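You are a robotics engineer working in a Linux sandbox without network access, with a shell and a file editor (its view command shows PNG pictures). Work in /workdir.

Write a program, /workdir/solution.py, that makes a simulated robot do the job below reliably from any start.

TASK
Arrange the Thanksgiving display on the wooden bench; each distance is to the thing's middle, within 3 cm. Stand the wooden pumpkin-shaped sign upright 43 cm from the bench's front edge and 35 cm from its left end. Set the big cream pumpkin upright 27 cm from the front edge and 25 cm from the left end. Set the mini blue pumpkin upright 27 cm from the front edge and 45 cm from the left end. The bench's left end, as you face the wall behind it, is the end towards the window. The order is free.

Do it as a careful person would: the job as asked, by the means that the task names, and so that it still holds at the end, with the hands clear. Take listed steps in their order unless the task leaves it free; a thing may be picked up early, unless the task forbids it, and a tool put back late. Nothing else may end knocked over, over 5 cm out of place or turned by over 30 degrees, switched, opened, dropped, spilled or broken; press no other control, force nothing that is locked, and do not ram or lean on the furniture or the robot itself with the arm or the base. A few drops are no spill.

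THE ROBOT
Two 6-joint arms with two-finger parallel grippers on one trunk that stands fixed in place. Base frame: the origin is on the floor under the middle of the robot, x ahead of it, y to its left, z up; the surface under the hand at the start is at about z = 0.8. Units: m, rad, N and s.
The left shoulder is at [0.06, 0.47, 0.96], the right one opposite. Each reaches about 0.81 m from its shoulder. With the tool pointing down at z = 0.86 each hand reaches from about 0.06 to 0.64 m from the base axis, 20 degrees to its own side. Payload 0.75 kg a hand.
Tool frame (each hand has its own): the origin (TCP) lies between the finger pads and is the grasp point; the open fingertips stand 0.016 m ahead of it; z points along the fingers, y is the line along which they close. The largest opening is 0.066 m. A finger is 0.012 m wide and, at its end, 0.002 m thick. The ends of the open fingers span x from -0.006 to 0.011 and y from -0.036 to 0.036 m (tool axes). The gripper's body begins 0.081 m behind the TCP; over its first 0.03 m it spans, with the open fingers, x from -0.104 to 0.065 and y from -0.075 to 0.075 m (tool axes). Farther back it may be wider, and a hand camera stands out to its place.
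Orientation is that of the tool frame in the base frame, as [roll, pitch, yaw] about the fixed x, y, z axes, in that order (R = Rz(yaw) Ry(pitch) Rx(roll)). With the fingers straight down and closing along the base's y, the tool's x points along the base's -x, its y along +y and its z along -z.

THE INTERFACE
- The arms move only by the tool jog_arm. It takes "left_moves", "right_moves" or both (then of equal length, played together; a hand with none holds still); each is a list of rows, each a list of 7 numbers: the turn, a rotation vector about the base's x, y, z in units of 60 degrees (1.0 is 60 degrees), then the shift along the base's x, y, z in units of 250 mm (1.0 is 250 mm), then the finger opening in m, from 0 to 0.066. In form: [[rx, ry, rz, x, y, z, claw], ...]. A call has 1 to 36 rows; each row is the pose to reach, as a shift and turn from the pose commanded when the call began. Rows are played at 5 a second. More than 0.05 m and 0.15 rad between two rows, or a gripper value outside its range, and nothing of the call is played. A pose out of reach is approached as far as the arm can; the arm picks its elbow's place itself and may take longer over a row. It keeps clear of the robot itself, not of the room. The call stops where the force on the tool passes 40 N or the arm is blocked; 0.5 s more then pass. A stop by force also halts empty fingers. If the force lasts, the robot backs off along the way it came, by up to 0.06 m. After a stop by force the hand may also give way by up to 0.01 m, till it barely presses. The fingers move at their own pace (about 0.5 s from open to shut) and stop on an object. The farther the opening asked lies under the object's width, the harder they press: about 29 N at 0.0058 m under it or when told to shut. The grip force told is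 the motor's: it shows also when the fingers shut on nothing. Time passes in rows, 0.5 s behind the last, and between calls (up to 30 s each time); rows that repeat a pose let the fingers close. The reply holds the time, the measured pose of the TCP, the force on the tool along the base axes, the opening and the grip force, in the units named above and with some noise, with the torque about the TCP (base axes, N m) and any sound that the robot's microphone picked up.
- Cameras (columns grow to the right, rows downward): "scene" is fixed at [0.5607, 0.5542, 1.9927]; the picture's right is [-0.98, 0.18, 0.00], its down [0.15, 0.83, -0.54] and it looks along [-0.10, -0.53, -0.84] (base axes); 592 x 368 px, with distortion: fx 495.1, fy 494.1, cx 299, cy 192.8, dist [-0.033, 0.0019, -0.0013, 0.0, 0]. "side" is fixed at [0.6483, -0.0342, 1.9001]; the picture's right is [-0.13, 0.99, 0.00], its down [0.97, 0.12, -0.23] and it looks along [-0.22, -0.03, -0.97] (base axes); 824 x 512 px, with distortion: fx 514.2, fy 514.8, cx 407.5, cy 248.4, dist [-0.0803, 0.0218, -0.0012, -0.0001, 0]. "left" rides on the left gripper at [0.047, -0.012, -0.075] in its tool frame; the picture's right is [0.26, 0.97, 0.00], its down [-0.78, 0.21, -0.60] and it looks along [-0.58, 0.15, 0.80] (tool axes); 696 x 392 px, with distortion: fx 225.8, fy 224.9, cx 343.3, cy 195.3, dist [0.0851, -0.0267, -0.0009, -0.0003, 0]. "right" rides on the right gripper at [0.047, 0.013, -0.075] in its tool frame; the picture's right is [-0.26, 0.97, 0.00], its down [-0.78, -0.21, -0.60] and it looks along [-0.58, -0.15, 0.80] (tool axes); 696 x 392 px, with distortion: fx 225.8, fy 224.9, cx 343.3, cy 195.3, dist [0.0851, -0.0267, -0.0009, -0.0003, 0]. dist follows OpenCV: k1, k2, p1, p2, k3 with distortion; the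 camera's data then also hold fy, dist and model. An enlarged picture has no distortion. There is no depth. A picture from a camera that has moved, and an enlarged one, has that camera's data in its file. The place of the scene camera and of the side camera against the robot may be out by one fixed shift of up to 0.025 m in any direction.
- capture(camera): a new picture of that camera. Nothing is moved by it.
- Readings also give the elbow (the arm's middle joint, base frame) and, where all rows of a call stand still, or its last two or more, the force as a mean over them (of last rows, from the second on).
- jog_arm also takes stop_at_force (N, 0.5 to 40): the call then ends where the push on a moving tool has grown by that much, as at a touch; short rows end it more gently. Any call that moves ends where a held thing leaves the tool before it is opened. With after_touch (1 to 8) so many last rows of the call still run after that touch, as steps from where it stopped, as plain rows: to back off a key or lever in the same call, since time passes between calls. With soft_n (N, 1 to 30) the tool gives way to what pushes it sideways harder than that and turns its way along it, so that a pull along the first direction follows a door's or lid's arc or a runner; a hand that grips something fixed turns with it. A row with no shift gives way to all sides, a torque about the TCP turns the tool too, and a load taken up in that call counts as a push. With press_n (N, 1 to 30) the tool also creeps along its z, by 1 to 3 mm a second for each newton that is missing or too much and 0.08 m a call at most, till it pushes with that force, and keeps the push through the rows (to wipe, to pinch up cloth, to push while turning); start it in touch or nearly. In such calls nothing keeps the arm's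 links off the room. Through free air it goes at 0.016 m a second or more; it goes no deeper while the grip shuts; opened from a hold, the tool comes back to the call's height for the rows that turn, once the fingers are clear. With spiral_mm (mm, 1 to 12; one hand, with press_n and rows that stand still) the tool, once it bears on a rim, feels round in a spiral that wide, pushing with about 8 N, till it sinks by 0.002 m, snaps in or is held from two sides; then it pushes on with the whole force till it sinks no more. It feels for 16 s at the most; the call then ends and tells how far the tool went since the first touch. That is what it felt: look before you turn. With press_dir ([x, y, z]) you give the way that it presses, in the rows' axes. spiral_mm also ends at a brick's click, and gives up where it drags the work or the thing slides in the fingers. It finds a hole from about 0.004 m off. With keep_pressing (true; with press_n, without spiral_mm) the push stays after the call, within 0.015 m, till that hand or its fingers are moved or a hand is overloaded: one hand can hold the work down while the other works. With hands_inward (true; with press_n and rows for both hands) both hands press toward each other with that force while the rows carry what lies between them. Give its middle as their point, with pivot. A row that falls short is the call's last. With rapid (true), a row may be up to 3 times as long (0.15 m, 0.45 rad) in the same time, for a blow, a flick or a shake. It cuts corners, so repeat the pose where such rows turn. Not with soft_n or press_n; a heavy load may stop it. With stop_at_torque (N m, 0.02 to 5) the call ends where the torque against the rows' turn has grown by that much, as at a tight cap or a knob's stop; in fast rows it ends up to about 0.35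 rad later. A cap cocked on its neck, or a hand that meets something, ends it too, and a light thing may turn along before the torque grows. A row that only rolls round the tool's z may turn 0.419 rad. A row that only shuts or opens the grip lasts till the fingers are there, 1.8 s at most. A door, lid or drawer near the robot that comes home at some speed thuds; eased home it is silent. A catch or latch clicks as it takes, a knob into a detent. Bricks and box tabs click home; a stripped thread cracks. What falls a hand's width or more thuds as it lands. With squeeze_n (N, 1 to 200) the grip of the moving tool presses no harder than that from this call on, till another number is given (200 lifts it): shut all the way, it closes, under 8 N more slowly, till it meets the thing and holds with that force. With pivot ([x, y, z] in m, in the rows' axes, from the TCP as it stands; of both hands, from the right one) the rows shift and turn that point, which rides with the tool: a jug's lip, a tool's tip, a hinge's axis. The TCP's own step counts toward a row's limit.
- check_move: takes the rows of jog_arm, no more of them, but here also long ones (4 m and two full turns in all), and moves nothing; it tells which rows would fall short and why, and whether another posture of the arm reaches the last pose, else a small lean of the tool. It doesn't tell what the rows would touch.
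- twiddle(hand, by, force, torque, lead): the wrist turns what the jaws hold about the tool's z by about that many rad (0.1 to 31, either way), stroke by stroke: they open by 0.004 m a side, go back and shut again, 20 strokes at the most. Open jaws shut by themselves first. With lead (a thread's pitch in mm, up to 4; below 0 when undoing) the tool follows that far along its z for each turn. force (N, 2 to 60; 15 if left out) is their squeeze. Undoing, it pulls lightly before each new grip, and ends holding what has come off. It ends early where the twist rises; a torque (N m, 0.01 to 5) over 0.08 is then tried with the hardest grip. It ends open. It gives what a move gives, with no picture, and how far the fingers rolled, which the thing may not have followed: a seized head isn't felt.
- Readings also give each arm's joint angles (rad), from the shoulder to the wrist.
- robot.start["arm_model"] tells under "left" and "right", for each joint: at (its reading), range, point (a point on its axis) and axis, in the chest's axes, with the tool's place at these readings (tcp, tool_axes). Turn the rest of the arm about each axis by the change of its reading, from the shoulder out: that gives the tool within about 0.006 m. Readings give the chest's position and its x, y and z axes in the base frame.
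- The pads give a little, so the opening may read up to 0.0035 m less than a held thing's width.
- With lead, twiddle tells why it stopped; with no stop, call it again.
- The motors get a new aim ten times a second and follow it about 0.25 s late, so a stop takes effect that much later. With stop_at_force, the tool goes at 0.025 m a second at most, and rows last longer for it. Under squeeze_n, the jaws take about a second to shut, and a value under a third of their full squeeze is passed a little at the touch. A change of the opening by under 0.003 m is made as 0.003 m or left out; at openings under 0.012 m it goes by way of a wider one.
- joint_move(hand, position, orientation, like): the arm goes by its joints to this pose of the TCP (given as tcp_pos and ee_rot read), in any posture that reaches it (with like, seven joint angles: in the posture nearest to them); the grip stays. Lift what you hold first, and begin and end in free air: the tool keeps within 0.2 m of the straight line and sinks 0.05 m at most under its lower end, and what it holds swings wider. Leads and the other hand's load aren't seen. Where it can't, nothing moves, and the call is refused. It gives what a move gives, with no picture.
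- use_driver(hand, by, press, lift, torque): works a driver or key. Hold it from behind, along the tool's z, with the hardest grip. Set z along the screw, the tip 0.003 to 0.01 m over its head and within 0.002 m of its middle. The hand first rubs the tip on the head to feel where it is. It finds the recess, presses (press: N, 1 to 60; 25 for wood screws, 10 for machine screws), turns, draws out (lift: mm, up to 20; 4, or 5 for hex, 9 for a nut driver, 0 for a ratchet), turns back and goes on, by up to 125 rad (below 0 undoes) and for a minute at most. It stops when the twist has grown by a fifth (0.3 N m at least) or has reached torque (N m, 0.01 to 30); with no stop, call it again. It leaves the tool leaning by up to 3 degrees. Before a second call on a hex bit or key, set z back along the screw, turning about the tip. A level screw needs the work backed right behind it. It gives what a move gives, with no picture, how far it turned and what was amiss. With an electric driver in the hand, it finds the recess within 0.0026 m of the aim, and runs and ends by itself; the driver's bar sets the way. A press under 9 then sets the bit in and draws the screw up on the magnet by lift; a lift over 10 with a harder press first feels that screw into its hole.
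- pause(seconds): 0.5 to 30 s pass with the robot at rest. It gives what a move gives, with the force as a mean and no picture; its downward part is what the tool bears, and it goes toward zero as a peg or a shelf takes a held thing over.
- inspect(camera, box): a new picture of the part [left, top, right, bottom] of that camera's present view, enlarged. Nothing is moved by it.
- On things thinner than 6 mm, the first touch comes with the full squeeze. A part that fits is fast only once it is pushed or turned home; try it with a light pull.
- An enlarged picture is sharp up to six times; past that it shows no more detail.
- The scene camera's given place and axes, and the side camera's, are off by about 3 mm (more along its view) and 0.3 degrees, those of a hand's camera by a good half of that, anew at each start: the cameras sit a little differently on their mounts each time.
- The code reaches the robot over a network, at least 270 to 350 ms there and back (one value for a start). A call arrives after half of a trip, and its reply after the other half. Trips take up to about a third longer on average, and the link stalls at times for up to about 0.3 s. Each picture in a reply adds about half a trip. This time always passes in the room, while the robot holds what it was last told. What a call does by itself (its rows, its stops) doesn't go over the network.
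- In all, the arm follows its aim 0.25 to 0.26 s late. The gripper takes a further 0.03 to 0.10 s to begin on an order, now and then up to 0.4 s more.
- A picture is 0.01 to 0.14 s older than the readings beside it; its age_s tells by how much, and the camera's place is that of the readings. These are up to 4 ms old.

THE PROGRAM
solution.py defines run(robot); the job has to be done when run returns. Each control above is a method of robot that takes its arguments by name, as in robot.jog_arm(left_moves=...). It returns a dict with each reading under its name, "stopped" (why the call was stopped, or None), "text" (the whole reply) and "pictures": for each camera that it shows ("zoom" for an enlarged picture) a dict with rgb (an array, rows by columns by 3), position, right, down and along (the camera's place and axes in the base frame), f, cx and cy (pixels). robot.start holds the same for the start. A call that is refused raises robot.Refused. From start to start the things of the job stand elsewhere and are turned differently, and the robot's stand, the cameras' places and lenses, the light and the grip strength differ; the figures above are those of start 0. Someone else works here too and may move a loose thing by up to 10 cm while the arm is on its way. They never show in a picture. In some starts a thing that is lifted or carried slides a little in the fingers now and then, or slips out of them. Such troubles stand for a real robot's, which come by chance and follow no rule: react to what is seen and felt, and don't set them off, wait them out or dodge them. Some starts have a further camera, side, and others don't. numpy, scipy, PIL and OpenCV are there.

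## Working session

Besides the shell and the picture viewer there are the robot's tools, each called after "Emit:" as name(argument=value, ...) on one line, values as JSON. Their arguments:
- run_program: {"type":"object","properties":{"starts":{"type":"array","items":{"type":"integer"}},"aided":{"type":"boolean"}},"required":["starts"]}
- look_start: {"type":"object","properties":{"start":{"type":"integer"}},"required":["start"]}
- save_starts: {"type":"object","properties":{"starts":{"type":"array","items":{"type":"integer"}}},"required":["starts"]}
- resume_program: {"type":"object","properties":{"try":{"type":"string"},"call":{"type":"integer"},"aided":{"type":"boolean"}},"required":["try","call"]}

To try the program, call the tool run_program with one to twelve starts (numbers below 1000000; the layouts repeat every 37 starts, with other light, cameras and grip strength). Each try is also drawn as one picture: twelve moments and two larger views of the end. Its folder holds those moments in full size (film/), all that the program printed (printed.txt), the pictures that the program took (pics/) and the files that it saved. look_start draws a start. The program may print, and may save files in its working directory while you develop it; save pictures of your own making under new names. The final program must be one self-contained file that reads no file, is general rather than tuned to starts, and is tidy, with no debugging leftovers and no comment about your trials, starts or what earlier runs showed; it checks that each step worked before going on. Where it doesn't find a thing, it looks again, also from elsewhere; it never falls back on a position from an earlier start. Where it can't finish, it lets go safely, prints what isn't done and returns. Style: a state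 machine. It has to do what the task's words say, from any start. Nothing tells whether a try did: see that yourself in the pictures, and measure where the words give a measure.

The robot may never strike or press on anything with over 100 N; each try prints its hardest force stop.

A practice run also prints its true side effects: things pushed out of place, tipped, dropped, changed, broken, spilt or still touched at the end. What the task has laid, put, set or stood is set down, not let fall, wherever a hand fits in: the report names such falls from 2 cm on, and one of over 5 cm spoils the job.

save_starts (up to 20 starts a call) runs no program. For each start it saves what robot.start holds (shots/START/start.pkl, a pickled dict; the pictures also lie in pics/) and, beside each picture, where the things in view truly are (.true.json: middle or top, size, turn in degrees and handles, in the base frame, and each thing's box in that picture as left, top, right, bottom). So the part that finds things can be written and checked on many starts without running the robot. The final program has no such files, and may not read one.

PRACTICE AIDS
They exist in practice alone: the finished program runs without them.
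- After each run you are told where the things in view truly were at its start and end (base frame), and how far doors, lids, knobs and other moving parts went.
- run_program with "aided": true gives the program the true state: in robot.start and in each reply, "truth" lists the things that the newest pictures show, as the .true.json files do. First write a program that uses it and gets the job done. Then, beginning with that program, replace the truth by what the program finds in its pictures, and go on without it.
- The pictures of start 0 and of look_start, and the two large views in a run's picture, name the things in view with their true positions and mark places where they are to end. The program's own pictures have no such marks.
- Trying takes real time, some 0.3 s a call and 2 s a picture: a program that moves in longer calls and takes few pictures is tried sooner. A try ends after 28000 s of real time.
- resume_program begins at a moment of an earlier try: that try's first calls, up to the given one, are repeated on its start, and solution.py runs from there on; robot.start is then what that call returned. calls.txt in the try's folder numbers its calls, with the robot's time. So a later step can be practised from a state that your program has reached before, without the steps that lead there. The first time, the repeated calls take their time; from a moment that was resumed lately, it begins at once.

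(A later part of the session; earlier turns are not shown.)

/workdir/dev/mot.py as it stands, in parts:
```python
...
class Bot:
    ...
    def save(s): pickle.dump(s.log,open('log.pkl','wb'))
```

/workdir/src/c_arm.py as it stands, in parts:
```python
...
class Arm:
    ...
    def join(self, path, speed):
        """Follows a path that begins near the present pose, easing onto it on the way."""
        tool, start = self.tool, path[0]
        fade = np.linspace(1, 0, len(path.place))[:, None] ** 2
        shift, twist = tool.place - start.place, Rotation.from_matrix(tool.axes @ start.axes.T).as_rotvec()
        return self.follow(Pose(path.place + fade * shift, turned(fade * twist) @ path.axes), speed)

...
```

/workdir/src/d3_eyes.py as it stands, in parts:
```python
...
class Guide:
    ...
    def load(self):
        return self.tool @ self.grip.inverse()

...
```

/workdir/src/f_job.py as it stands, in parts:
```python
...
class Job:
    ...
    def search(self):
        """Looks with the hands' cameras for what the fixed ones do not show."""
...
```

Emit:
run_program(starts=[4002,4005,4008,4011,4014,4017,4020,4023,4026,4029,4032,4035], aided=false)

```text
start 4002: the program ran to its end; ended at 700 s after 428 calls; force stops 0; side effects: none; picture: runs/035_start4002/film.png
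truly, at the start (base frame, m): wooden pumpkin sign middle [0.614, -0.25, 0.922], turned 0.0 degrees; decorating bench middle [0.666, -0.59, 0.4], turned 0.0 degrees; cream pumpkin middle [0.309, -0.044, 0.856], turned 36.0 degrees; mini pumpkin middle [0.327, -0.228, 0.83], turned 117.0 degrees; tall foam gourd middle [0.35, -0.95, 0.869], turned 0.0 degrees; left bench drawer middle [0.407, 0.023, 0.669], slid to 0.0 (shut 0.0, open 0.36); tall foam gourd middle [0.35, -1.101, 0.869], turned 0.0 degrees; middle bench drawer middle [0.407, -0.59, 0.669], slid to 0.0 (shut 0.0, open 0.36); fabric maple leaf middle [0.515, -1.013, 0.8], its own corners [[0.556, -0.999, 0.8], [0.478, -0.989, 0.8], [0.469, -1.033, 0.8], [0.554, -1.044, 0.8]], 100% lying open
truly, at the end (base frame, m): wooden pumpkin sign middle [0.63, 0.067, 0.922], turned 26.0 degrees; decorating bench middle [0.666, -0.59, 0.4], turned 0.0 degrees; cream pumpkin middle [0.47, 0.171, 0.856], turned 28.0 degrees; mini pumpkin middle [0.47, -0.029, 0.83], turned 107.0 degrees; middle bench drawer middle [0.407, -0.59, 0.669], slid to 0.0 (shut 0.0, open 0.36)
truly, parts that move: left bench drawer slides from 0 (shut) to 360 (open) mm: 0 at the start, 0 to 0 on the way, 0 at the end; middle bench drawer slides from 0 (shut) to 360 (open) mm: 0 at the start, 0 to 0 on the way, 0 at the end; lantern door turns from 0 (shut) to 120 (open) degrees: 0 at the start, 0 to 0 on the way, 0 at the end

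start 4005: the program ran to its end; ended at 327 s after 192 calls; force stops 0; side effects: none; picture: runs/035_start4005/film.png
truly, at the start (base frame, m): wooden pumpkin sign middle [0.565, -0.149, 0.922], turned 0.0 degrees; decorating bench middle [0.666, -0.69, 0.4], turned 0.0 degrees; cream pumpkin middle [0.364, 0.002, 0.856], turned -104.0 degrees; mini pumpkin middle [0.346, -0.147, 0.83], turned 90.0 degrees; tall foam gourd middle [0.35, -1.05, 0.869], turned 0.0 degrees
truly, at the end (base frame, m): wooden pumpkin sign middle [0.632, -0.033, 0.922], turned 54.0 degrees; decorating bench middle [0.666, -0.69, 0.4], turned 0.0 degrees; cream pumpkin middle [0.464, 0.069, 0.856], turned -119.0 degrees; mini pumpkin middle [0.466, -0.129, 0.83], turned 80.0 degrees

start 4008: the program ran to its end; ended at 454 s after 289 calls; force stops 0; side effects: none; picture: runs/035_start4008/film.png
truly, at the start (base frame, m): wooden pumpkin sign middle [0.644, -0.207, 0.922], turned 0.0 degrees; decorating bench middle [0.666, -0.64, 0.4], turned 0.0 degrees; cream pumpkin middle [0.309, -0.005, 0.856], turned -51.0 degrees; mini pumpkin middle [0.315, -0.17, 0.83], turned -82.0 degrees; tall foam gourd middle [0.35, -1.0, 0.869], turned 0.0 degrees
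truly, at the end (base frame, m): wooden pumpkin sign middle [0.636, 0.02, 0.922], turned 16.0 degrees; decorating bench middle [0.666, -0.64, 0.4], turned 0.0 degrees; cream pumpkin middle [0.47, 0.125, 0.856], turned -2.0 degrees; mini pumpkin middle [0.473, -0.079, 0.83], turned -76.0 degrees
truly, parts that move: lantern door turns from 0 (shut) to 120 (open) degrees: 0 at the start, 0 to 0 on the way, 0 at the end

start 4011: the program ran to its end; ended at 395 s after 250 calls; force stops 0; side effects: none; picture: runs/035_start4011/film.png
truly, at the start (base frame, m): wooden pumpkin sign middle [0.553, -0.364, 0.922], turned 0.0 degrees; decorating bench middle [0.666, -0.69, 0.4], turned 0.0 degrees; cream pumpkin middle [0.329, -0.153, 0.856], turned -159.0 degrees; mini pumpkin middle [0.33, -0.364, 0.83], turned -147.0 degrees; left bench drawer middle [0.407, -0.077, 0.669], slid to 0.0 (shut 0.0, open 0.36)
truly, at the end (base frame, m): wooden pumpkin sign middle [0.634, -0.029, 0.922], turned 64.0 degrees; decorating bench middle [0.666, -0.69, 0.4], turned 0.0 degrees; cream pumpkin middle [0.469, 0.071, 0.856], turned 155.0 degrees; mini pumpkin middle [0.467, -0.13, 0.83], turned -152.0 degrees
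truly, parts that move: left bench drawer slides from 0 (shut) to 360 (open) mm: 0 at the start, 0 to 0 on the way, 0 at the end; middle bench drawer slides from 0 (shut) to 360 (open) mm: 0 at the start, 0 to 0 on the way, 0 at the end

start 4014: the program ran to its end; ended at 601 s after 369 calls; force stops 0; side effects: none; picture: runs/035_start4014/film.png
truly, at the start (base frame, m): wooden pumpkin sign middle [0.66, -0.115, 0.922], turned 0.0 degrees; decorating bench middle [0.666, -0.64, 0.4], turned 0.0 degrees; cream pumpkin middle [0.357, 0.094, 0.856], turned -162.0 degrees; mini pumpkin middle [0.351, -0.12, 0.83], turned 82.0 degrees
truly, at the end (base frame, m): wooden pumpkin sign middle [0.634, 0.023, 0.922], turned 84.0 degrees; decorating bench middle [0.666, -0.64, 0.4], turned 0.0 degrees; cream pumpkin middle [0.466, 0.117, 0.856], turned -150.0 degrees; mini pumpkin middle [0.468, -0.081, 0.83], turned 85.0 degrees

start 4017: the program ran to its end; ended at 396 s after 243 calls; force stops 0; side effects: none; picture: runs/035_start4017/film.png
truly, at the start (base frame, m): wooden pumpkin sign middle [0.542, -0.26, 0.922], turned 0.0 degrees; decorating bench middle [0.666, -0.64, 0.4], turned 0.0 degrees; cream pumpkin middle [0.328, -0.087, 0.856], turned 59.0 degrees; mini pumpkin middle [0.34, -0.272, 0.83], turned 105.0 degrees; left bench drawer middle [0.407, -0.027, 0.669], slid to 0.0 (shut 0.0, open 0.36)
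truly, at the end (base frame, m): wooden pumpkin sign middle [0.632, 0.02, 0.922], turned 65.0 degrees; decorating bench middle [0.666, -0.64, 0.4], turned 0.0 degrees; cream pumpkin middle [0.47, 0.119, 0.856], turned 69.0 degrees; mini pumpkin middle [0.466, -0.078, 0.83], turned 91.0 degrees
truly, parts that move: left bench drawer slides from 0 (shut) to 360 (open) mm: 0 at the start, 0 to 0 on the way, 0 at the end; middle bench drawer slides from 0 (shut) to 360 (open) mm: 0 at the start, 0 to 0 on the way, 0 at the end

start 4020: the program ran to its end; ended at 602 s after 383 calls; force stops 0; side effects: none; picture: runs/035_start4020/film.png
truly, at the start (base frame, m): wooden pumpkin sign middle [0.543, -0.103, 0.922], turned 0.0 degrees; decorating bench middle [0.666, -0.54, 0.4], turned 0.0 degrees; cream pumpkin middle [0.266, 0.102, 0.856], turned 130.0 degrees; mini pumpkin middle [0.305, -0.095, 0.83], turned -34.0 degrees; tall foam gourd middle [0.35, -0.9, 0.869], turned 0.0 degrees; left bench drawer middle [0.407, 0.073, 0.669], slid to 0.0 (shut 0.0, open 0.36); fabric maple leaf middle [0.515, -0.963, 0.8], its own corners [[0.556, -0.949, 0.8], [0.478, -0.939, 0.8], [0.469, -0.983, 0.8], [0.554, -0.994, 0.8]], 100% lying open; tall foam gourd middle [0.35, -1.051, 0.869], turned 0.0 degrees
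truly, at the end (base frame, m): wooden pumpkin sign middle [0.634, 0.11, 0.922], turned 13.0 degrees; decorating bench middle [0.666, -0.54, 0.4], turned 0.0 degrees; cream pumpkin middle [0.467, 0.22, 0.856], turned 129.0 degrees; mini pumpkin middle [0.467, 0.019, 0.83], turned -14.0 degrees; tall foam gourd middle [0.35, -0.9, 0.869], turned 0.0 degrees; middle bench drawer middle [0.407, -0.54, 0.669], slid to 0.0 (shut 0.0, open 0.36)
truly, parts that move: left bench drawer slides from 0 (shut) to 360 (open) mm: 0 at the start, 0 to 0 on the way, 0 at the end; middle bench drawer slides from 0 (shut) to 360 (open) mm: 0 at the start, 0 to 0 on the way, 0 at the end

start 4023: the program ran to its end; ended at 470 s after 288 calls; force stops 0; side effects: none; picture: runs/035_start4023/film.png
truly, at the start (base frame, m): wooden pumpkin sign middle [0.555, -0.374, 0.922], turned 0.0 degrees; decorating bench middle [0.666, -0.69, 0.4], turned 0.0 degrees; cream pumpkin middle [0.326, -0.199, 0.856], turned 0.0 degrees; mini pumpkin middle [0.335, -0.367, 0.83], turned 4.0 degrees
truly, at the end (base frame, m): wooden pumpkin sign middle [0.635, -0.03, 0.922], turned 64.0 degrees; decorating bench middle [0.666, -0.69, 0.4], turned 0.0 degrees; cream pumpkin middle [0.468, 0.072, 0.856], turned 16.0 degrees; mini pumpkin middle [0.47, -0.125, 0.83], turned 0.0 degrees

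start 4026: the program ran to its end; ended at 442 s after 272 calls; force stops 0; side effects: none; picture: runs/035_start4026/film.png
truly, at the start (base frame, m): wooden pumpkin sign middle [0.643, -0.146, 0.922], turned 0.0 degrees; decorating bench middle [0.666, -0.64, 0.4], turned 0.0 degrees; cream pumpkin middle [0.386, -0.012, 0.856], turned -77.0 degrees; mini pumpkin middle [0.357, -0.153, 0.83], turned -61.0 degrees
truly, at the end (base frame, m): wooden pumpkin sign middle [0.633, 0.019, 0.922], turned 13.0 degrees; decorating bench middle [0.666, -0.64, 0.4], turned 0.0 degrees; cream pumpkin middle [0.473, 0.119, 0.856], turned -92.0 degrees; mini pumpkin middle [0.472, -0.081, 0.83], turned -61.0 degrees

start 4029: the program ran to its end; ended at 539 s after 310 calls; force stops 0; side effects: none; picture: runs/035_start4029/film.png
truly, at the start (base frame, m): wooden pumpkin sign middle [0.633, -0.175, 0.922], turned 0.0 degrees; decorating bench middle [0.666, -0.64, 0.4], turned 0.0 degrees; cream pumpkin middle [0.374, 0.036, 0.856], turned -119.0 degrees; mini pumpkin middle [0.352, -0.16, 0.83], turned 74.0 degrees
truly, at the end (base frame, m): wooden pumpkin sign middle [0.629, 0.01, 0.922], turned 14.0 degrees; decorating bench middle [0.666, -0.64, 0.4], turned 0.0 degrees; cream pumpkin middle [0.47, 0.12, 0.856], turned -114.0 degrees; mini pumpkin middle [0.47, -0.081, 0.83], turned 83.0 degrees

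start 4032: the program ran to its end; ended at 641 s after 390 calls; force stops 1, the hardest at 40 N; side effects: none; picture: runs/035_start4032/film.png
truly, at the start (base frame, m): wooden pumpkin sign middle [0.601, -0.184, 0.922], turned 0.0 degrees; decorating bench middle [0.666, -0.59, 0.4], turned 0.0 degrees; cream pumpkin middle [0.38, 0.008, 0.856], turned -126.0 degrees; mini pumpkin middle [0.345, -0.181, 0.83], turned -163.0 degrees; tall foam gourd middle [0.35, -0.95, 0.869], turned 0.0 degrees; tall foam gourd middle [0.35, -1.101, 0.869], turned 0.0 degrees; fabric maple leaf middle [0.515, -1.013, 0.8], its own corners [[0.556, -0.999, 0.8], [0.478, -0.989, 0.8], [0.469, -1.033, 0.8], [0.554, -1.044, 0.8]], 100% lying open
truly, at the end (base frame, m): wooden pumpkin sign middle [0.628, 0.064, 0.922], turned 15.0 degrees; decorating bench middle [0.666, -0.59, 0.4], turned 0.0 degrees; cream pumpkin middle [0.469, 0.17, 0.856], turned -119.0 degrees; mini pumpkin middle [0.469, -0.029, 0.83], turned -148.0 degrees

start 4035: the program ran to its end; ended at 591 s after 392 calls; force stops 3, the hardest at 40 N; side effects: none; picture: runs/035_start4035/film.png
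truly, at the start (base frame, m): wooden pumpkin sign middle [0.647, -0.174, 0.922], turned 0.0 degrees; decorating bench middle [0.666, -0.64, 0.4], turned 0.0 degrees; cream pumpkin middle [0.392, 0.014, 0.856], turned -117.0 degrees; mini pumpkin middle [0.412, -0.137, 0.83], turned -171.0 degrees
truly, at the end (base frame, m): wooden pumpkin sign middle [0.627, 0.014, 0.922], turned 14.0 degrees; decorating bench middle [0.666, -0.64, 0.4], turned 0.0 degrees; cream pumpkin middle [0.47, 0.121, 0.856], turned -122.0 degrees; mini pumpkin middle [0.469, -0.08, 0.83], turned -172.0 degrees
```

```bash
cd /workdir && python3 dev/trips.py 035 2>&1 | tail -40; for d in runs/035_*; do echo "$d: $(wc -c < $d/printed.txt) bytes printed"; done; python3 - <<'E'
import numpy as np
R={4002:(-0.59,(0.63,0.067),(0.47,0.171),(0.47,-0.029)),
4005:(-0.69,(0.632,-0.033),(0.464,0.069),(0.466,-0.129)),
4008:(-0.64,(0.636,0.02),(0.47,0.125),(0.473,-0.079)),
4011:(-0.69,(0.634,-0.029),(0.469,0.071),(0.467,-0.13)),
4014:(-0.64,(0.634,0.023),(0.466,0.117),(0.468,-0.081)),
4017:(-0.64,(0.632,0.02),(0.47,0.119),(0.466,-0.078)),
4020:(-0.54,(0.634,0.11),(0.467,0.22),(0.467,0.019)),
4023:(-0.69,(0.635,-0.03),(0.468,0.072),(0.47,-0.125)),
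4026:(-0.64,(0.633,0.019),(0.473,0.119),(0.472,-0.081)),
4029:(-0.64,(0.629,0.01),(0.47,0.12),(0.47,-0.081)),
4032:(-0.59,(0.628,0.064),(0.469,0.17),(0.469,-0.029)),
4035:(-0.64,(0.627,0.014),(0.47,0.121),(0.469,-0.08))}
for s,(b,*p) in R.items():
    L=b+1.01
    g=[(0.63,L-.35),(0.47,L-.25),(0.47,L-.45)]
    print(s,[round(1000*float(np.hypot(*(np.array(a)-c)))) for a,c in zip(p,g)])
E
```

```text
4002 no carry(2) | L10 37cm | R16 29cm | L23 24cm | R7 24cm | L8 2cm
4005 L6 14cm | R13 6cm | R5 11cm
4008 L7 18cm | R15 21cm | L12 12cm | R6 18cm
4011 R8 26cm | R23 23cm | R7 28cm
4014 L2 0cm | L5 10cm | R14 7cm | L7 4cm | R15 9cm | R5 12cm
4017 L7 24cm | R22 18cm | R7 24cm
4020 L10 24cm | R16 19cm | L15 25cm | R11 20cm | R5 1cm
4023 R5 19cm | L5 13cm | R24 24cm | R7 28cm
4026 turned back | L5 12cm | R15 14cm | L8 8cm | R5 14cm
4029 L2 0cm | no carry(2) | L4 11cm | R14 18cm | L10 11cm | R5 13cm
4032 L6 19cm | R3 3cm | R9 14cm | L7 2cm | L21 18cm | R6 18cm
4035 L5 14cm | R14 22cm | L25 5cm | L11 3cm | R4 8cm
runs/035_start4002: 0 bytes printed
runs/035_start4005: 0 bytes printed
runs/035_start4008: 0 bytes printed
runs/035_start4011: 0 bytes printed
runs/035_start4014: 0 bytes printed
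runs/035_start4017: 0 bytes printed
runs/035_start4020: 0 bytes printed
runs/035_start4023: 0 bytes printed
runs/035_start4026: 0 bytes printed
runs/035_start4029: 0 bytes printed
runs/035_start4032: 0 bytes printed
runs/035_start4035: 0 bytes printed
4002 [3, 1, 1]
4005 [4, 6, 4]
4008 [6, 5, 3]
4011 [4, 1, 3]
4014 [5, 5, 2]
4017 [2, 1, 4]
4020 [11, 3, 3]
4023 [5, 3, 5]
4026 [3, 3, 2]
4029 [10, 0, 1]
4032 [6, 1, 1]
4035 [7, 1, 1]
```

View /workdir/runs/035_start4002/film.png

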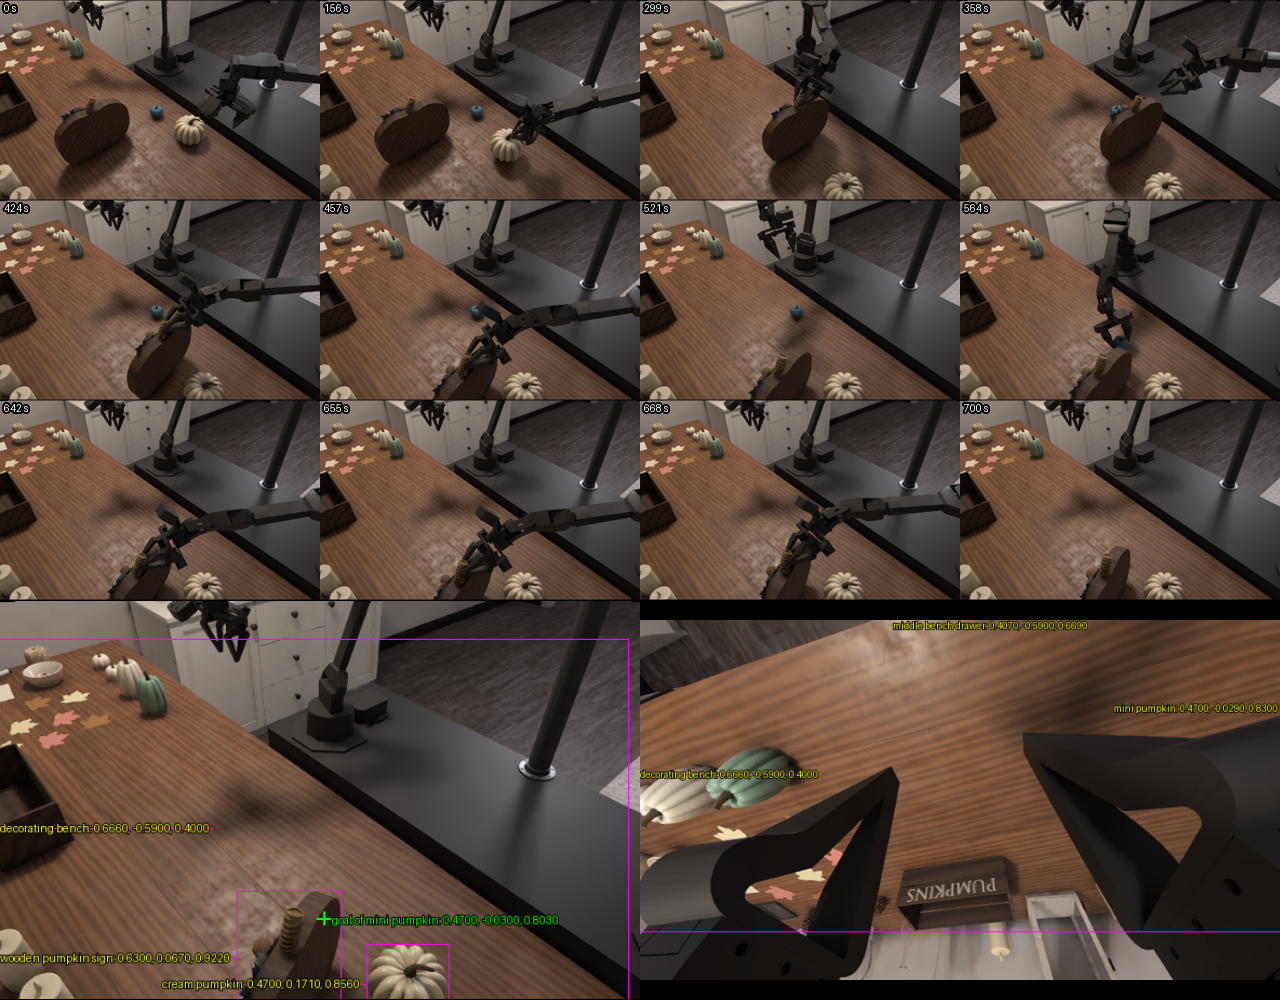

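View /workdir/runs/035_start4014/film.png

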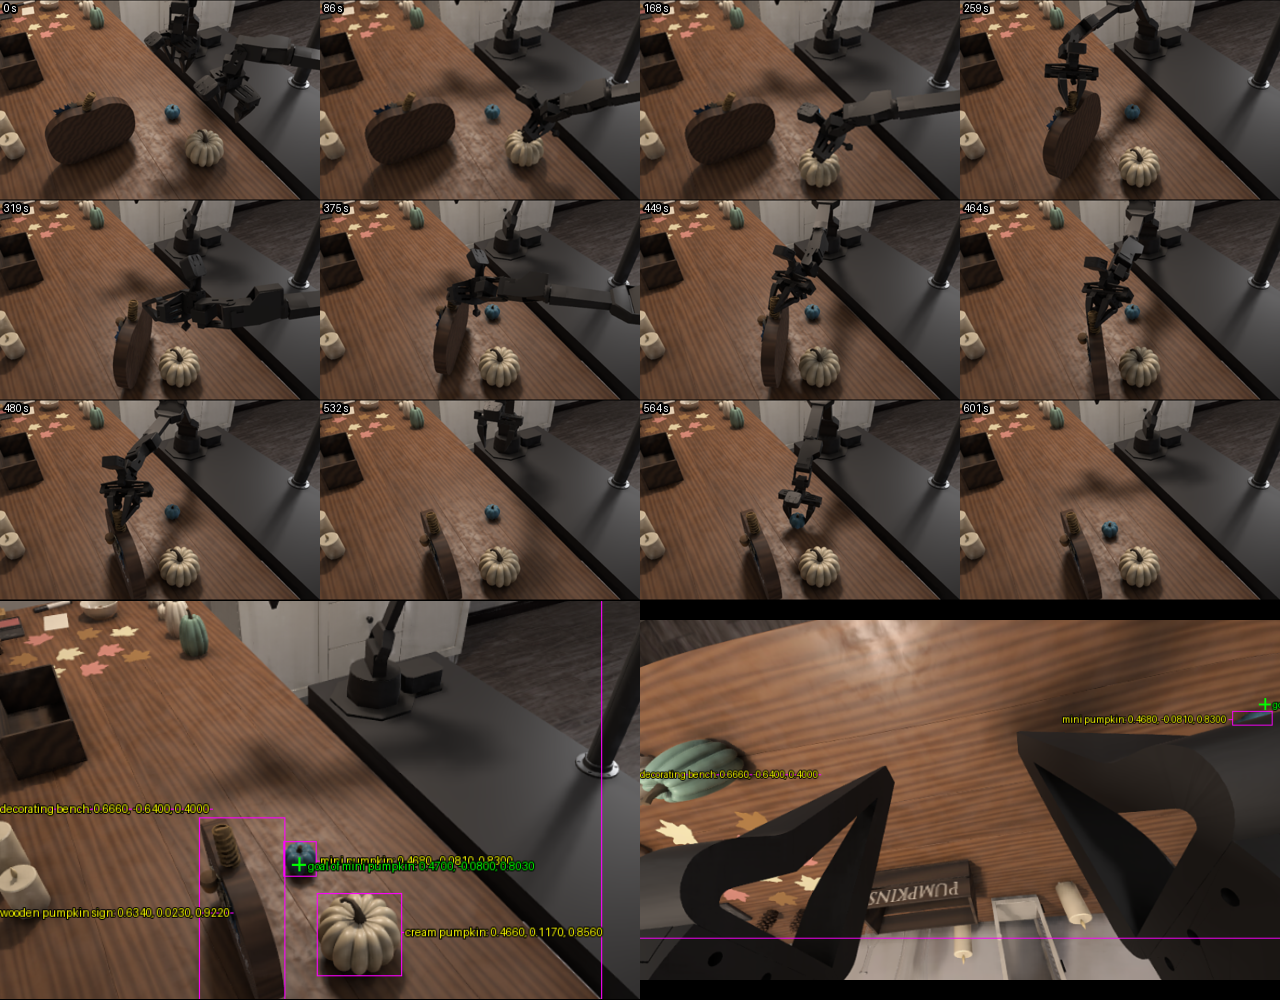

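```bash
cd /workdir && cat dev/trips.py; ls dev; head -30 runs/035_start4014/calls.txt | cut -c1-220; ls runs/035_start4014/pics | head -20; ls runs/035_start4014/pics | wc -l
```

```text
"""Splits an untraced run into arm trips, from its call list and saved hand pictures."""
import sys,glob,json,os,re,numpy as np
from PIL import Image,ImageDraw
tiles=[]
for d in sorted(glob.glob(f'/workdir/runs/{sys.argv[1]}*')):
    calls=[l.split() for l in open(d+'/calls.txt') if l.strip()]
    pic={int(os.path.basename(f)[:3]):f for f in glob.glob(d+'/pics/*.json') if 'true' not in f and not os.path.basename(f).startswith('000')}
    pic=dict(zip([int(c[0]) for c in calls if c[3]!='jog_arm'],[pic[k] for k in sorted(pic)]))
    seq=''.join('j' if c[3]=='jog_arm' else {'left':'L','right':'R','scene':'s','side':'d','zoom':'z'}[pic[int(c[0])].split('_')[-1][:-5]] for c in calls)
    t=np.array([float(c[1]) for c in calls]); out=[]
    # a trip begins: grip, swing, look (scene+side)
    starts=[m.start() for m in re.finditer(r'(?<=[dz])jj+sd(?=j)',seq) if re.search(r'(z|j{2,}sd|sdsd)$',seq[:m.start()]) and (seq[m.start()-1]=='z' or not re.search(r'[LR]sd$',seq[:m.start()]))]
    starts=[a for i,a in enumerate(starts) if not (i and re.fullmatch(r'jj+sd',seq[starts[i-1]:a]))]
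    for a,b in zip(starts,starts[1:]+[len(seq)]):
        s=seq[a:b]; held=[a+m.start() for m in re.finditer(r'[LR]sd',s)]
        if not held: out.append('turned back' if not re.search('[LR]',s) else f'no carry({len(re.findall("[LR]",s))})'); continue
        p=[np.array(json.load(open(pic[k+1]))['position']) for k in (held[0],held[-1])]
        out.append(f"{seq[held[0]]}{len(held)} {100*np.linalg.norm((p[1]-p[0])[:2]):.0f}cm")
        im=Image.open(pic[held[-1]+1][:-4]+'png').crop((190,130,500,392)).resize((155,131)); ImageDraw.Draw(im).text((2,2),d[-4:]+' '+out[-1],fill='yellow'); tiles.append(im)
    print(d[-4:],' | '.join(out))
W=10; M=Image.new('RGB',(155*W,131*((len(tiles)+W-1)//W)))
for i,im in enumerate(tiles): M.paste(im,(155*(i%W),131*(i//W)))
M.save('/workdir/pics/trips.png')
aheads.py
b25.sh
b26.sh
build.sh
calib.py
camerr.py
col.py
col2.py
dist.py
dist2.py
e1.py
e2.py
e3.py
e4.py
exp_grip.py
fing.py
fitshape.py
fitstem.py
geo.py
hands.py
holds.py
kin.py
lagfit.py
lib.py
mem.py
mkset.py
mkzoom.py
mot.py
oracle.py
plantest.py
probe.py
rect.py
replay.py
rerun.py
sag.py
sag2.py
sag3.py
score.py
set.pkl
shape.pkl
sheet.py
slides.py
stops.py
sum.py
sysid.py
t1.py
t10.py
t11.py
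t12.py
t13.py
t14.py
t15.py
t16.py
t17.py
t18.py
t19.py
t2.py
t20.py
t21.py
t22.py
t23.py
t24.py
t25.py
t26.py
t27.py
t28.py
t3.py
t4.py
t5.py
t6.py
t7.py
t8.py
t9.py
torque.py
trace.py
trips.py
v.sh
wser.py
zooms.pkl
1 0.3 s capture
2 0.8 s capture
3 7.3 s jog_arm
4 9.2 s jog_arm
5 12.2 s jog_arm
6 12.5 s capture
7 17.3 s jog_arm
8 17.6 s capture
9 22.4 s jog_arm
10 22.7 s capture
11 25.7 s jog_arm
12 26.0 s capture
13 29.2 s jog_arm
14 29.5 s capture
15 35.0 s jog_arm
16 35.3 s capture
17 35.8 s capture
18 42.3 s capture
19 42.8 s capture
20 45.6 s inspect
21 46.1 s inspect
22 52.5 s jog_arm
23 58.7 s jog_arm
24 59.1 s capture
25 59.5 s capture
26 63.3 s jog_arm
27 63.7 s capture
28 64.2 s capture
29 64.8 s capture
30 67.6 s jog_arm
000_left.json
000_left.png
000_right.json
000_right.png
000_scene.json
000_scene.png
000_side.json
000_side.png
001_left.json
001_left.png
002_right.json
002_right.png
007_left.json
007_left.png
010_left.json
010_left.png
013_left.json
013_left.png
016_left.json
016_left.png
458
```

```bash
cd /workdir && for p in 030 031; do python3 dev/trips.py $p; done; grep -il "left the tool\|stopped" runs/035_*/calls.txt; for s in 4014 4029 4032 4035; do echo == $s; grep -n -i "stop\|left the" runs/035_start$s/calls.txt | cut -c1-260 | head; done
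```

```text
4000 R7 11cm | L2 0cm | L8 17cm | R26 27cm | R8 32cm
4003 R5 13cm | L6 19cm | R13 10cm | R7 7cm | R21 30cm | R8 28cm
4006 L2 0cm | L6 23cm | R13 15cm | L12 19cm | R6 18cm
4009 L7 0cm | L7 6cm | L6 21cm | R19 28cm | L14 20cm | R7 24cm
4012 L7 23cm | R11 13cm | L15 21cm | R6 20cm
4015 no carry(4) | no carry(4) | R5 13cm | R13 8cm | R5 11cm
4018 L5 13cm | R11 14cm | L7 3cm | L16 9cm | R5 12cm
4021 no carry(2) | L2 6cm | L5 15cm | R6 3cm | R2 2cm | R9 11cm | R6 14cm
4024 L8 22cm | R13 7cm | L13 21cm | turned back | L6 13cm
4027 L7 20cm | R14 20cm | L18 24cm | turned back | R5 14cm
4030 L9 30cm | R16 28cm | L19 20cm | R8 28cm
4033 L8 22cm | R18 28cm | L11 12cm | R6 22cm
4001 R6 15cm | R5 11cm | R26 29cm | R8 32cm
4004 L7 21cm | R12 10cm | L16 25cm | R6 24cm
4007 R4 4cm | L7 26cm | R21 34cm | L11 12cm | R7 23cm
4010 L9 11cm | R24 10cm | L11 13cm | R5 13cm
4013 L5 11cm | R10 11cm | L18 7cm | R5 12cm
4016 L8 24cm | R12 17cm | L4 5cm | L18 28cm | R6 20cm
4019 no carry(4) | no carry(2) | L6 18cm | R16 22cm | L17 19cm | R6 18cm
4022 L7 24cm | R17 25cm | L20 25cm | turned back | R8 27cm
4025 L7 23cm | R10 16cm | L13 17cm | R6 18cm
4028 L6 23cm | R10 17cm | L12 15cm | R7 20cm
4031 L7 8cm | R22 4cm | R8 3cm | L14 4cm | R5 11cm
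4034 L9 24cm | R19 32cm | L24 22cm | R7 23cm
== 4014
== 4029
== 4032
== 4035
```

```bash
cd /workdir && cat > dev/cut.py <<'E'
"""Shows the last hand pictures of chosen trips of an untraced run."""
import sys,glob,json,os,re,numpy as np
from PIL import Image,ImageDraw
rows=[]
for spec in sys.argv[1:]:
    run,k=spec.split(':'); k=int(k)
    d=glob.glob(f'/workdir/runs/{run}')[0]
    calls=[l.split() for l in open(d+'/calls.txt') if l.strip()]
    pic={int(os.path.basename(f)[:3]):f for f in glob.glob(d+'/pics/*.json') if 'true' not in f and not os.path.basename(f).startswith('000')}
    pic=dict(zip([int(c[0]) for c in calls if c[3]!='jog_arm'],[pic[k] for k in sorted(pic)]))
    seq=''.join('j' if c[3]=='jog_arm' else {'left':'L','right':'R','scene':'s','side':'d','zoom':'z'}[pic[int(c[0])].split('_')[-1][:-5]] for c in calls)
    starts=[m.start() for m in re.finditer(r'(?<=[dz])jj+sd(?=j)',seq) if re.search(r'(z|j{2,}sd|sdsd)$',seq[:m.start()]) and (seq[m.start()-1]=='z' or not re.search(r'[LR]sd$',seq[:m.start()]))]
    starts=[a for i,a in enumerate(starts) if not (i and re.fullmatch(r'jj+sd',seq[starts[i-1]:a]))]
    a,b=list(zip(starts,starts[1:]+[len(seq)]))[k]
    idx=[a+m.start() for m in re.finditer('[LR]',seq[a:b])]
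    print(spec,seq[a:b])
    pick=idx[-6:]
    row=[]
    for i in pick:
        im=Image.open(pic[i+1][:-4]+'png').crop((170,90,520,392)).resize((262,226)); ImageDraw.Draw(im).text((2,2),f'{d[-4:]} trip {k} call {i+1} t={calls[i][1]}',fill='yellow'); row.append(im)
    rows.append(row)
M=Image.new('RGB',(262*6,226*len(rows)))
for r,row in enumerate(rows):
    for c,im in enumerate(row): M.paste(im,(262*c,226*r))
M.save('/workdir/pics/cut.png')
E
python3 dev/cut.py 035_start4002:0 035_start4014:0 035_start4029:0 035_start4029:1 035_start4032:1 035_start4032:3 035_start4035:2
```

```text
035_start4002:0 jjsdjsdLjLjjjsdzz
035_start4014:0 jjsdjsdLjLjLjLjjLsdjjjLsdjjjjjsdzz
035_start4029:0 jjsdjsdLjLjLjLjjLsdjjjLsdjjjjjsdzz
035_start4029:1 jjsdjsdLjLjjjsdzz
035_start4032:1 jjsdjsdRjRjRjRjjjjRsdjRsdjRsdjjjjjsdzz
035_start4032:3 jjjsdjsdLjLjLjLjjLsdjLsdjLsdjLsdjLsdjLsdjLsdjjjjjjsdzz
035_start4035:2 jjsdjsdLjLjLjjLjjLsdjLsdjLsdjLsdjLsdjLsdjLsdjLsdjLsdjLsdjLsdjLsdjLsdjLsdjLsdjLsdjLsdjLsdjLsdjLsdjLsdjLsdjLsdjLsdjLsdjjjjjjjsdzz
```

View /workdir/pics/cut.png

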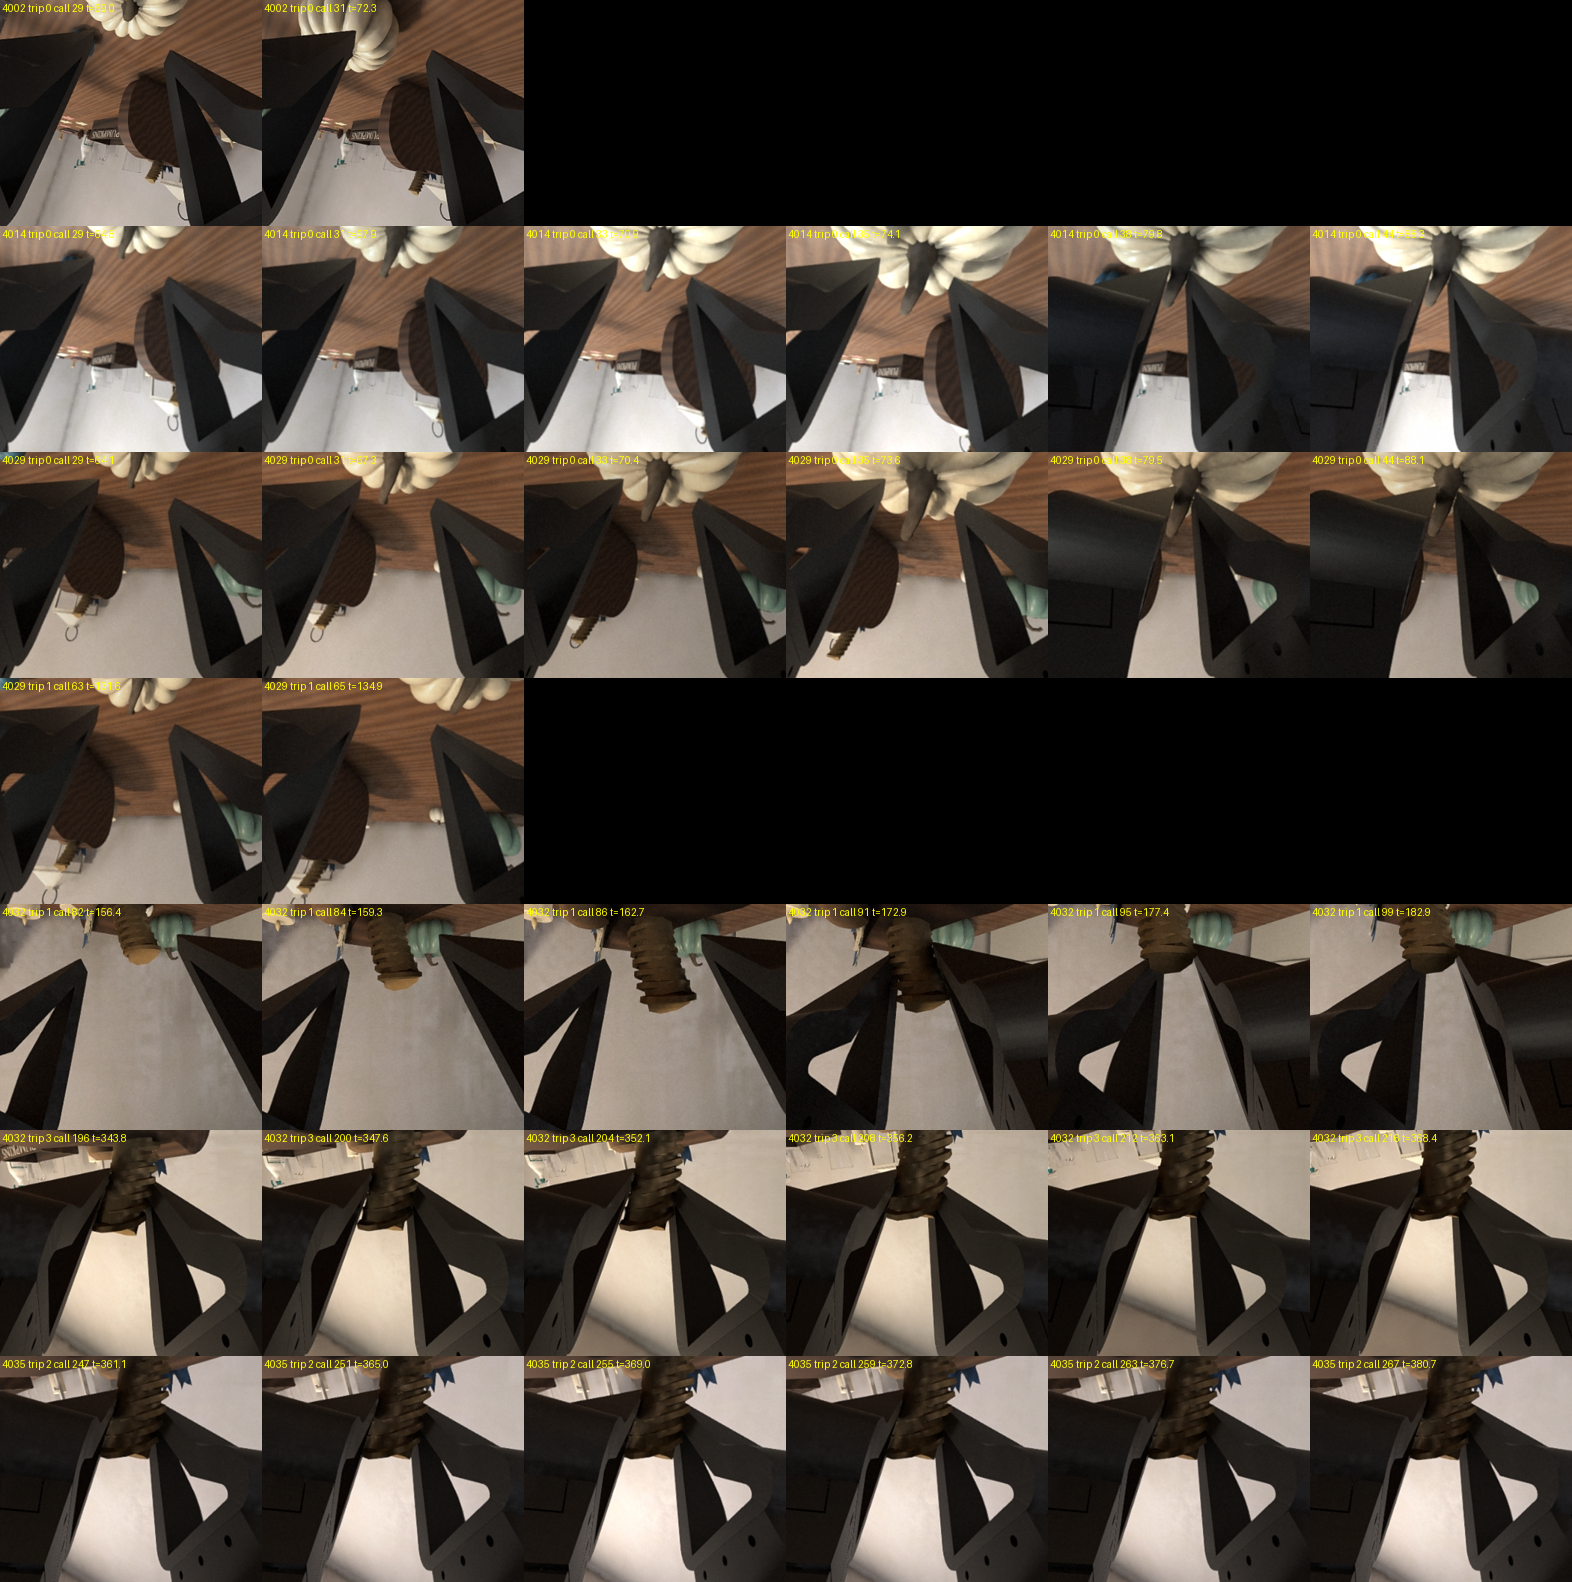

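```bash
cd /workdir && cat > dev/cut2.py <<'E'
import sys,glob,json,os,re,numpy as np
from PIL import Image,ImageDraw
rows=[]
for spec in sys.argv[1:]:
    run,a,b=spec.split(':'); a=int(a); b=int(b)
    d=glob.glob(f'/workdir/runs/{run}')[0]
    calls=[l.split() for l in open(d+'/calls.txt') if l.strip()]
    pic={int(os.path.basename(f)[:3]):f for f in glob.glob(d+'/pics/*.json') if 'true' not in f and not os.path.basename(f).startswith('000')}
    pic=dict(zip([int(c[0]) for c in calls if c[3]!='jog_arm'],[pic[k] for k in sorted(pic)]))
    row=[]
    for k in range(a,b+1):
        if k in pic and ('scene' in pic[k] or 'left' in pic[k]):
            im=Image.open(pic[k][:-4]+'png').convert('RGB')
            im=im.crop((200,100,520,368)) if 'scene' in pic[k] else im.crop((160,0,560,335))
            im=im.resize((400,335)); ImageDraw.Draw(im).text((2,2),f'{d[-4:]} call {k} t={calls[k-1][1]}',fill='yellow'); row.append(im)
            print(d[-4:],k,os.path.basename(pic[k]),np.round(json.load(open(pic[k]))['position'],3))
    rows.append(row)
W=max(map(len,rows))
M=Image.new('RGB',(400*W,335*len(rows)))
for r,row in enumerate(rows):
    for c,im in enumerate(row): M.paste(im,(400*c,335*r))
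M.save('/workdir/pics/cut2.png')
E
python3 dev/cut2.py 035_start4002:27:36 035_start4029:61:70
```

```text
4002 27 034_scene.json [0.822 0.387 1.555]
4002 29 036_left.json [0.236 0.06  1.03 ]
4002 31 038_left.json [0.235 0.046 0.994]
4002 35 044_scene.json [0.822 0.387 1.555]
4029 61 077_scene.json [0.91  0.352 1.492]
4029 63 079_left.json [0.288 0.07  1.049]
4029 65 081_left.json [0.293 0.07  1.012]
4029 69 087_scene.json [0.91  0.352 1.492]
```

View /workdir/pics/cut2.png

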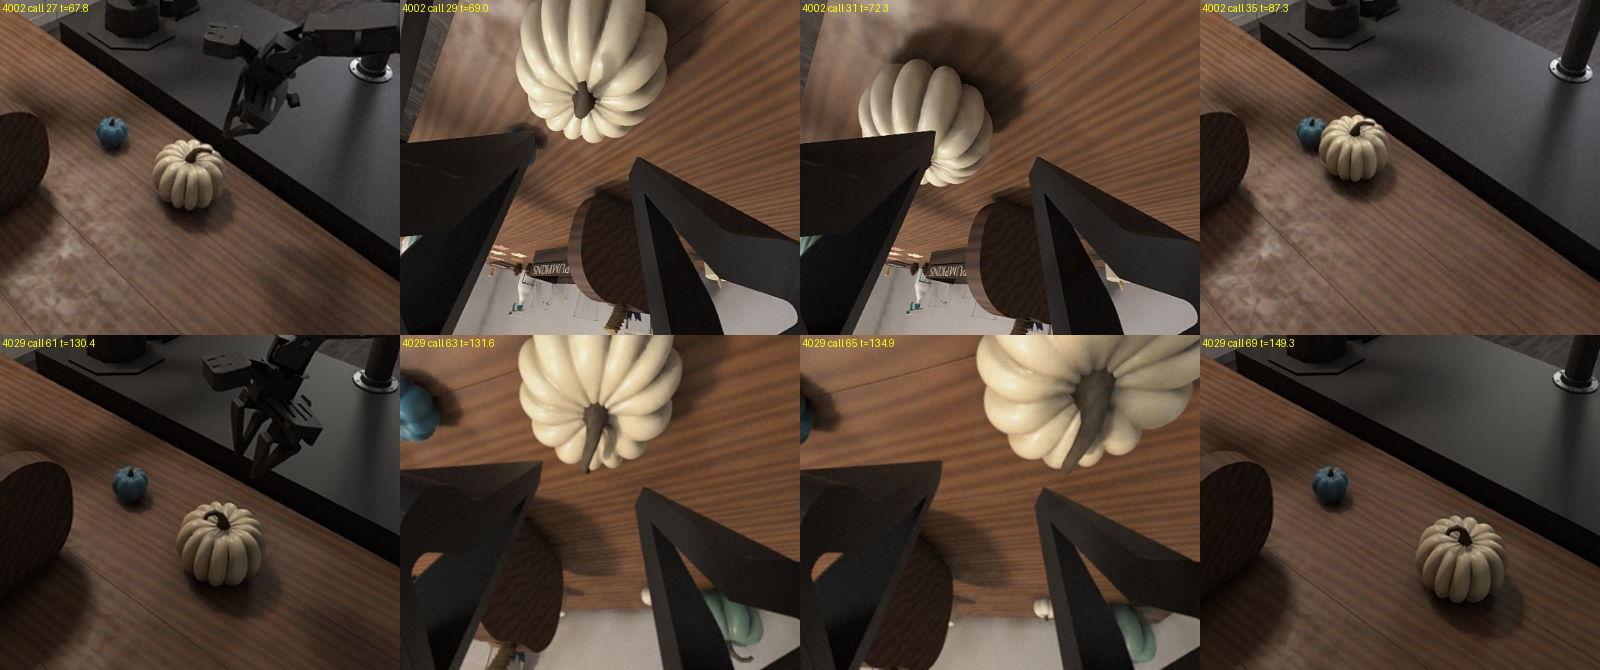

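```bash
cd /workdir && md5sum solution.py keep/v2.py && python3 -m py_compile solution.py && grep -nE "open\(|truth|pickle|imwrite|\.save\(|print\(" solution.py; echo "--- runs/shots with no side camera:"; for d in runs/*; do [ -f $d/pics/000_side.png ] || echo $d; done | head -30; for d in shots/*; do ls $d/pics 2>/dev/null | grep -q side || echo $d; done | head; echo "--- trace options"; grep -n -i "side\b\|NO_SIDE\|DROP" dev/trace.py | head -20; echo "--- runs whose pictures after the start include no side view"; for d in runs/*; do n=$(ls $d/pics 2>/dev/null | grep -c "_side.png"); [ "$n" -le 1 ] && echo -n "$(basename $d) "; done; echo
```

```text
edb0fd52428130cc27010c83fb405eaf  solution.py
edb0fd52428130cc27010c83fb405eaf  keep/v2.py
1461:        print(f"Not done: the {self.plan.arm.side} hand is blocked near the {self.plan.thing.name}.")
1467:            print("Not done: the bench's edges were not found, so nothing was moved.")
1471:                print(f"Not done: the {thing.name} was not found standing upright.")
1473:                print(f"Not done: the {thing.name} stands {100 * thing.miss:.0f} cm from its place.")
--- runs/shots with no side camera:
runs/015_start5
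runs/018_start2
runs/019_start35
--- trace options
33:        s.jogs.append(dict(n=s.n,tag=s.tag,side=h,rows=kw[h+'_moves'],r={k:v for k,v in r.items() if k not in('pictures','truth')},truth=dict(s.T),thing=s.job.plan.thing.name if s.job and s.job.plan else None))
75:    if NO_SIDE: spy.start={**spy.start,'pictures':{k:v for k,v in spy.start['pictures'].items() if k!='side'}}
83:                print(f'PLAN {p.thing.name} {p.arm.side} final={np.linalg.norm(p.route[-1].place-p.thing.goal)<.02} pitch {np.degrees(np.arcsin(-tools.axes[0,2,2])):.0f} az {az[0]:.0f}>{az[-1]:.0f} rel {np.degrees(wrap(np.radians(az[0])-p.route[0].yaw)):.0f} D {np.linalg.norm(p.arm.wrist(tools),axis=1).max():.3f} to',p.route[-1].place[:2],f'yaw {np.degrees(p.route[-1].yaw):.0f}')
94:NO_SIDE=False
--- runs whose pictures after the start include no side view
003_start10 003_start6 007_start0 007_start11 007_start14 007_start5 008_start0 008_start14 015_start5 018_start2 019_start35 022_start3001 022_start3004 022_start3007 022_start3010 022_start3013 022_start3016 022_start3019 022_start3022 023_start3004 023_start3007 023_start3010 023_start3013 023_start3016 023_start3019 
```

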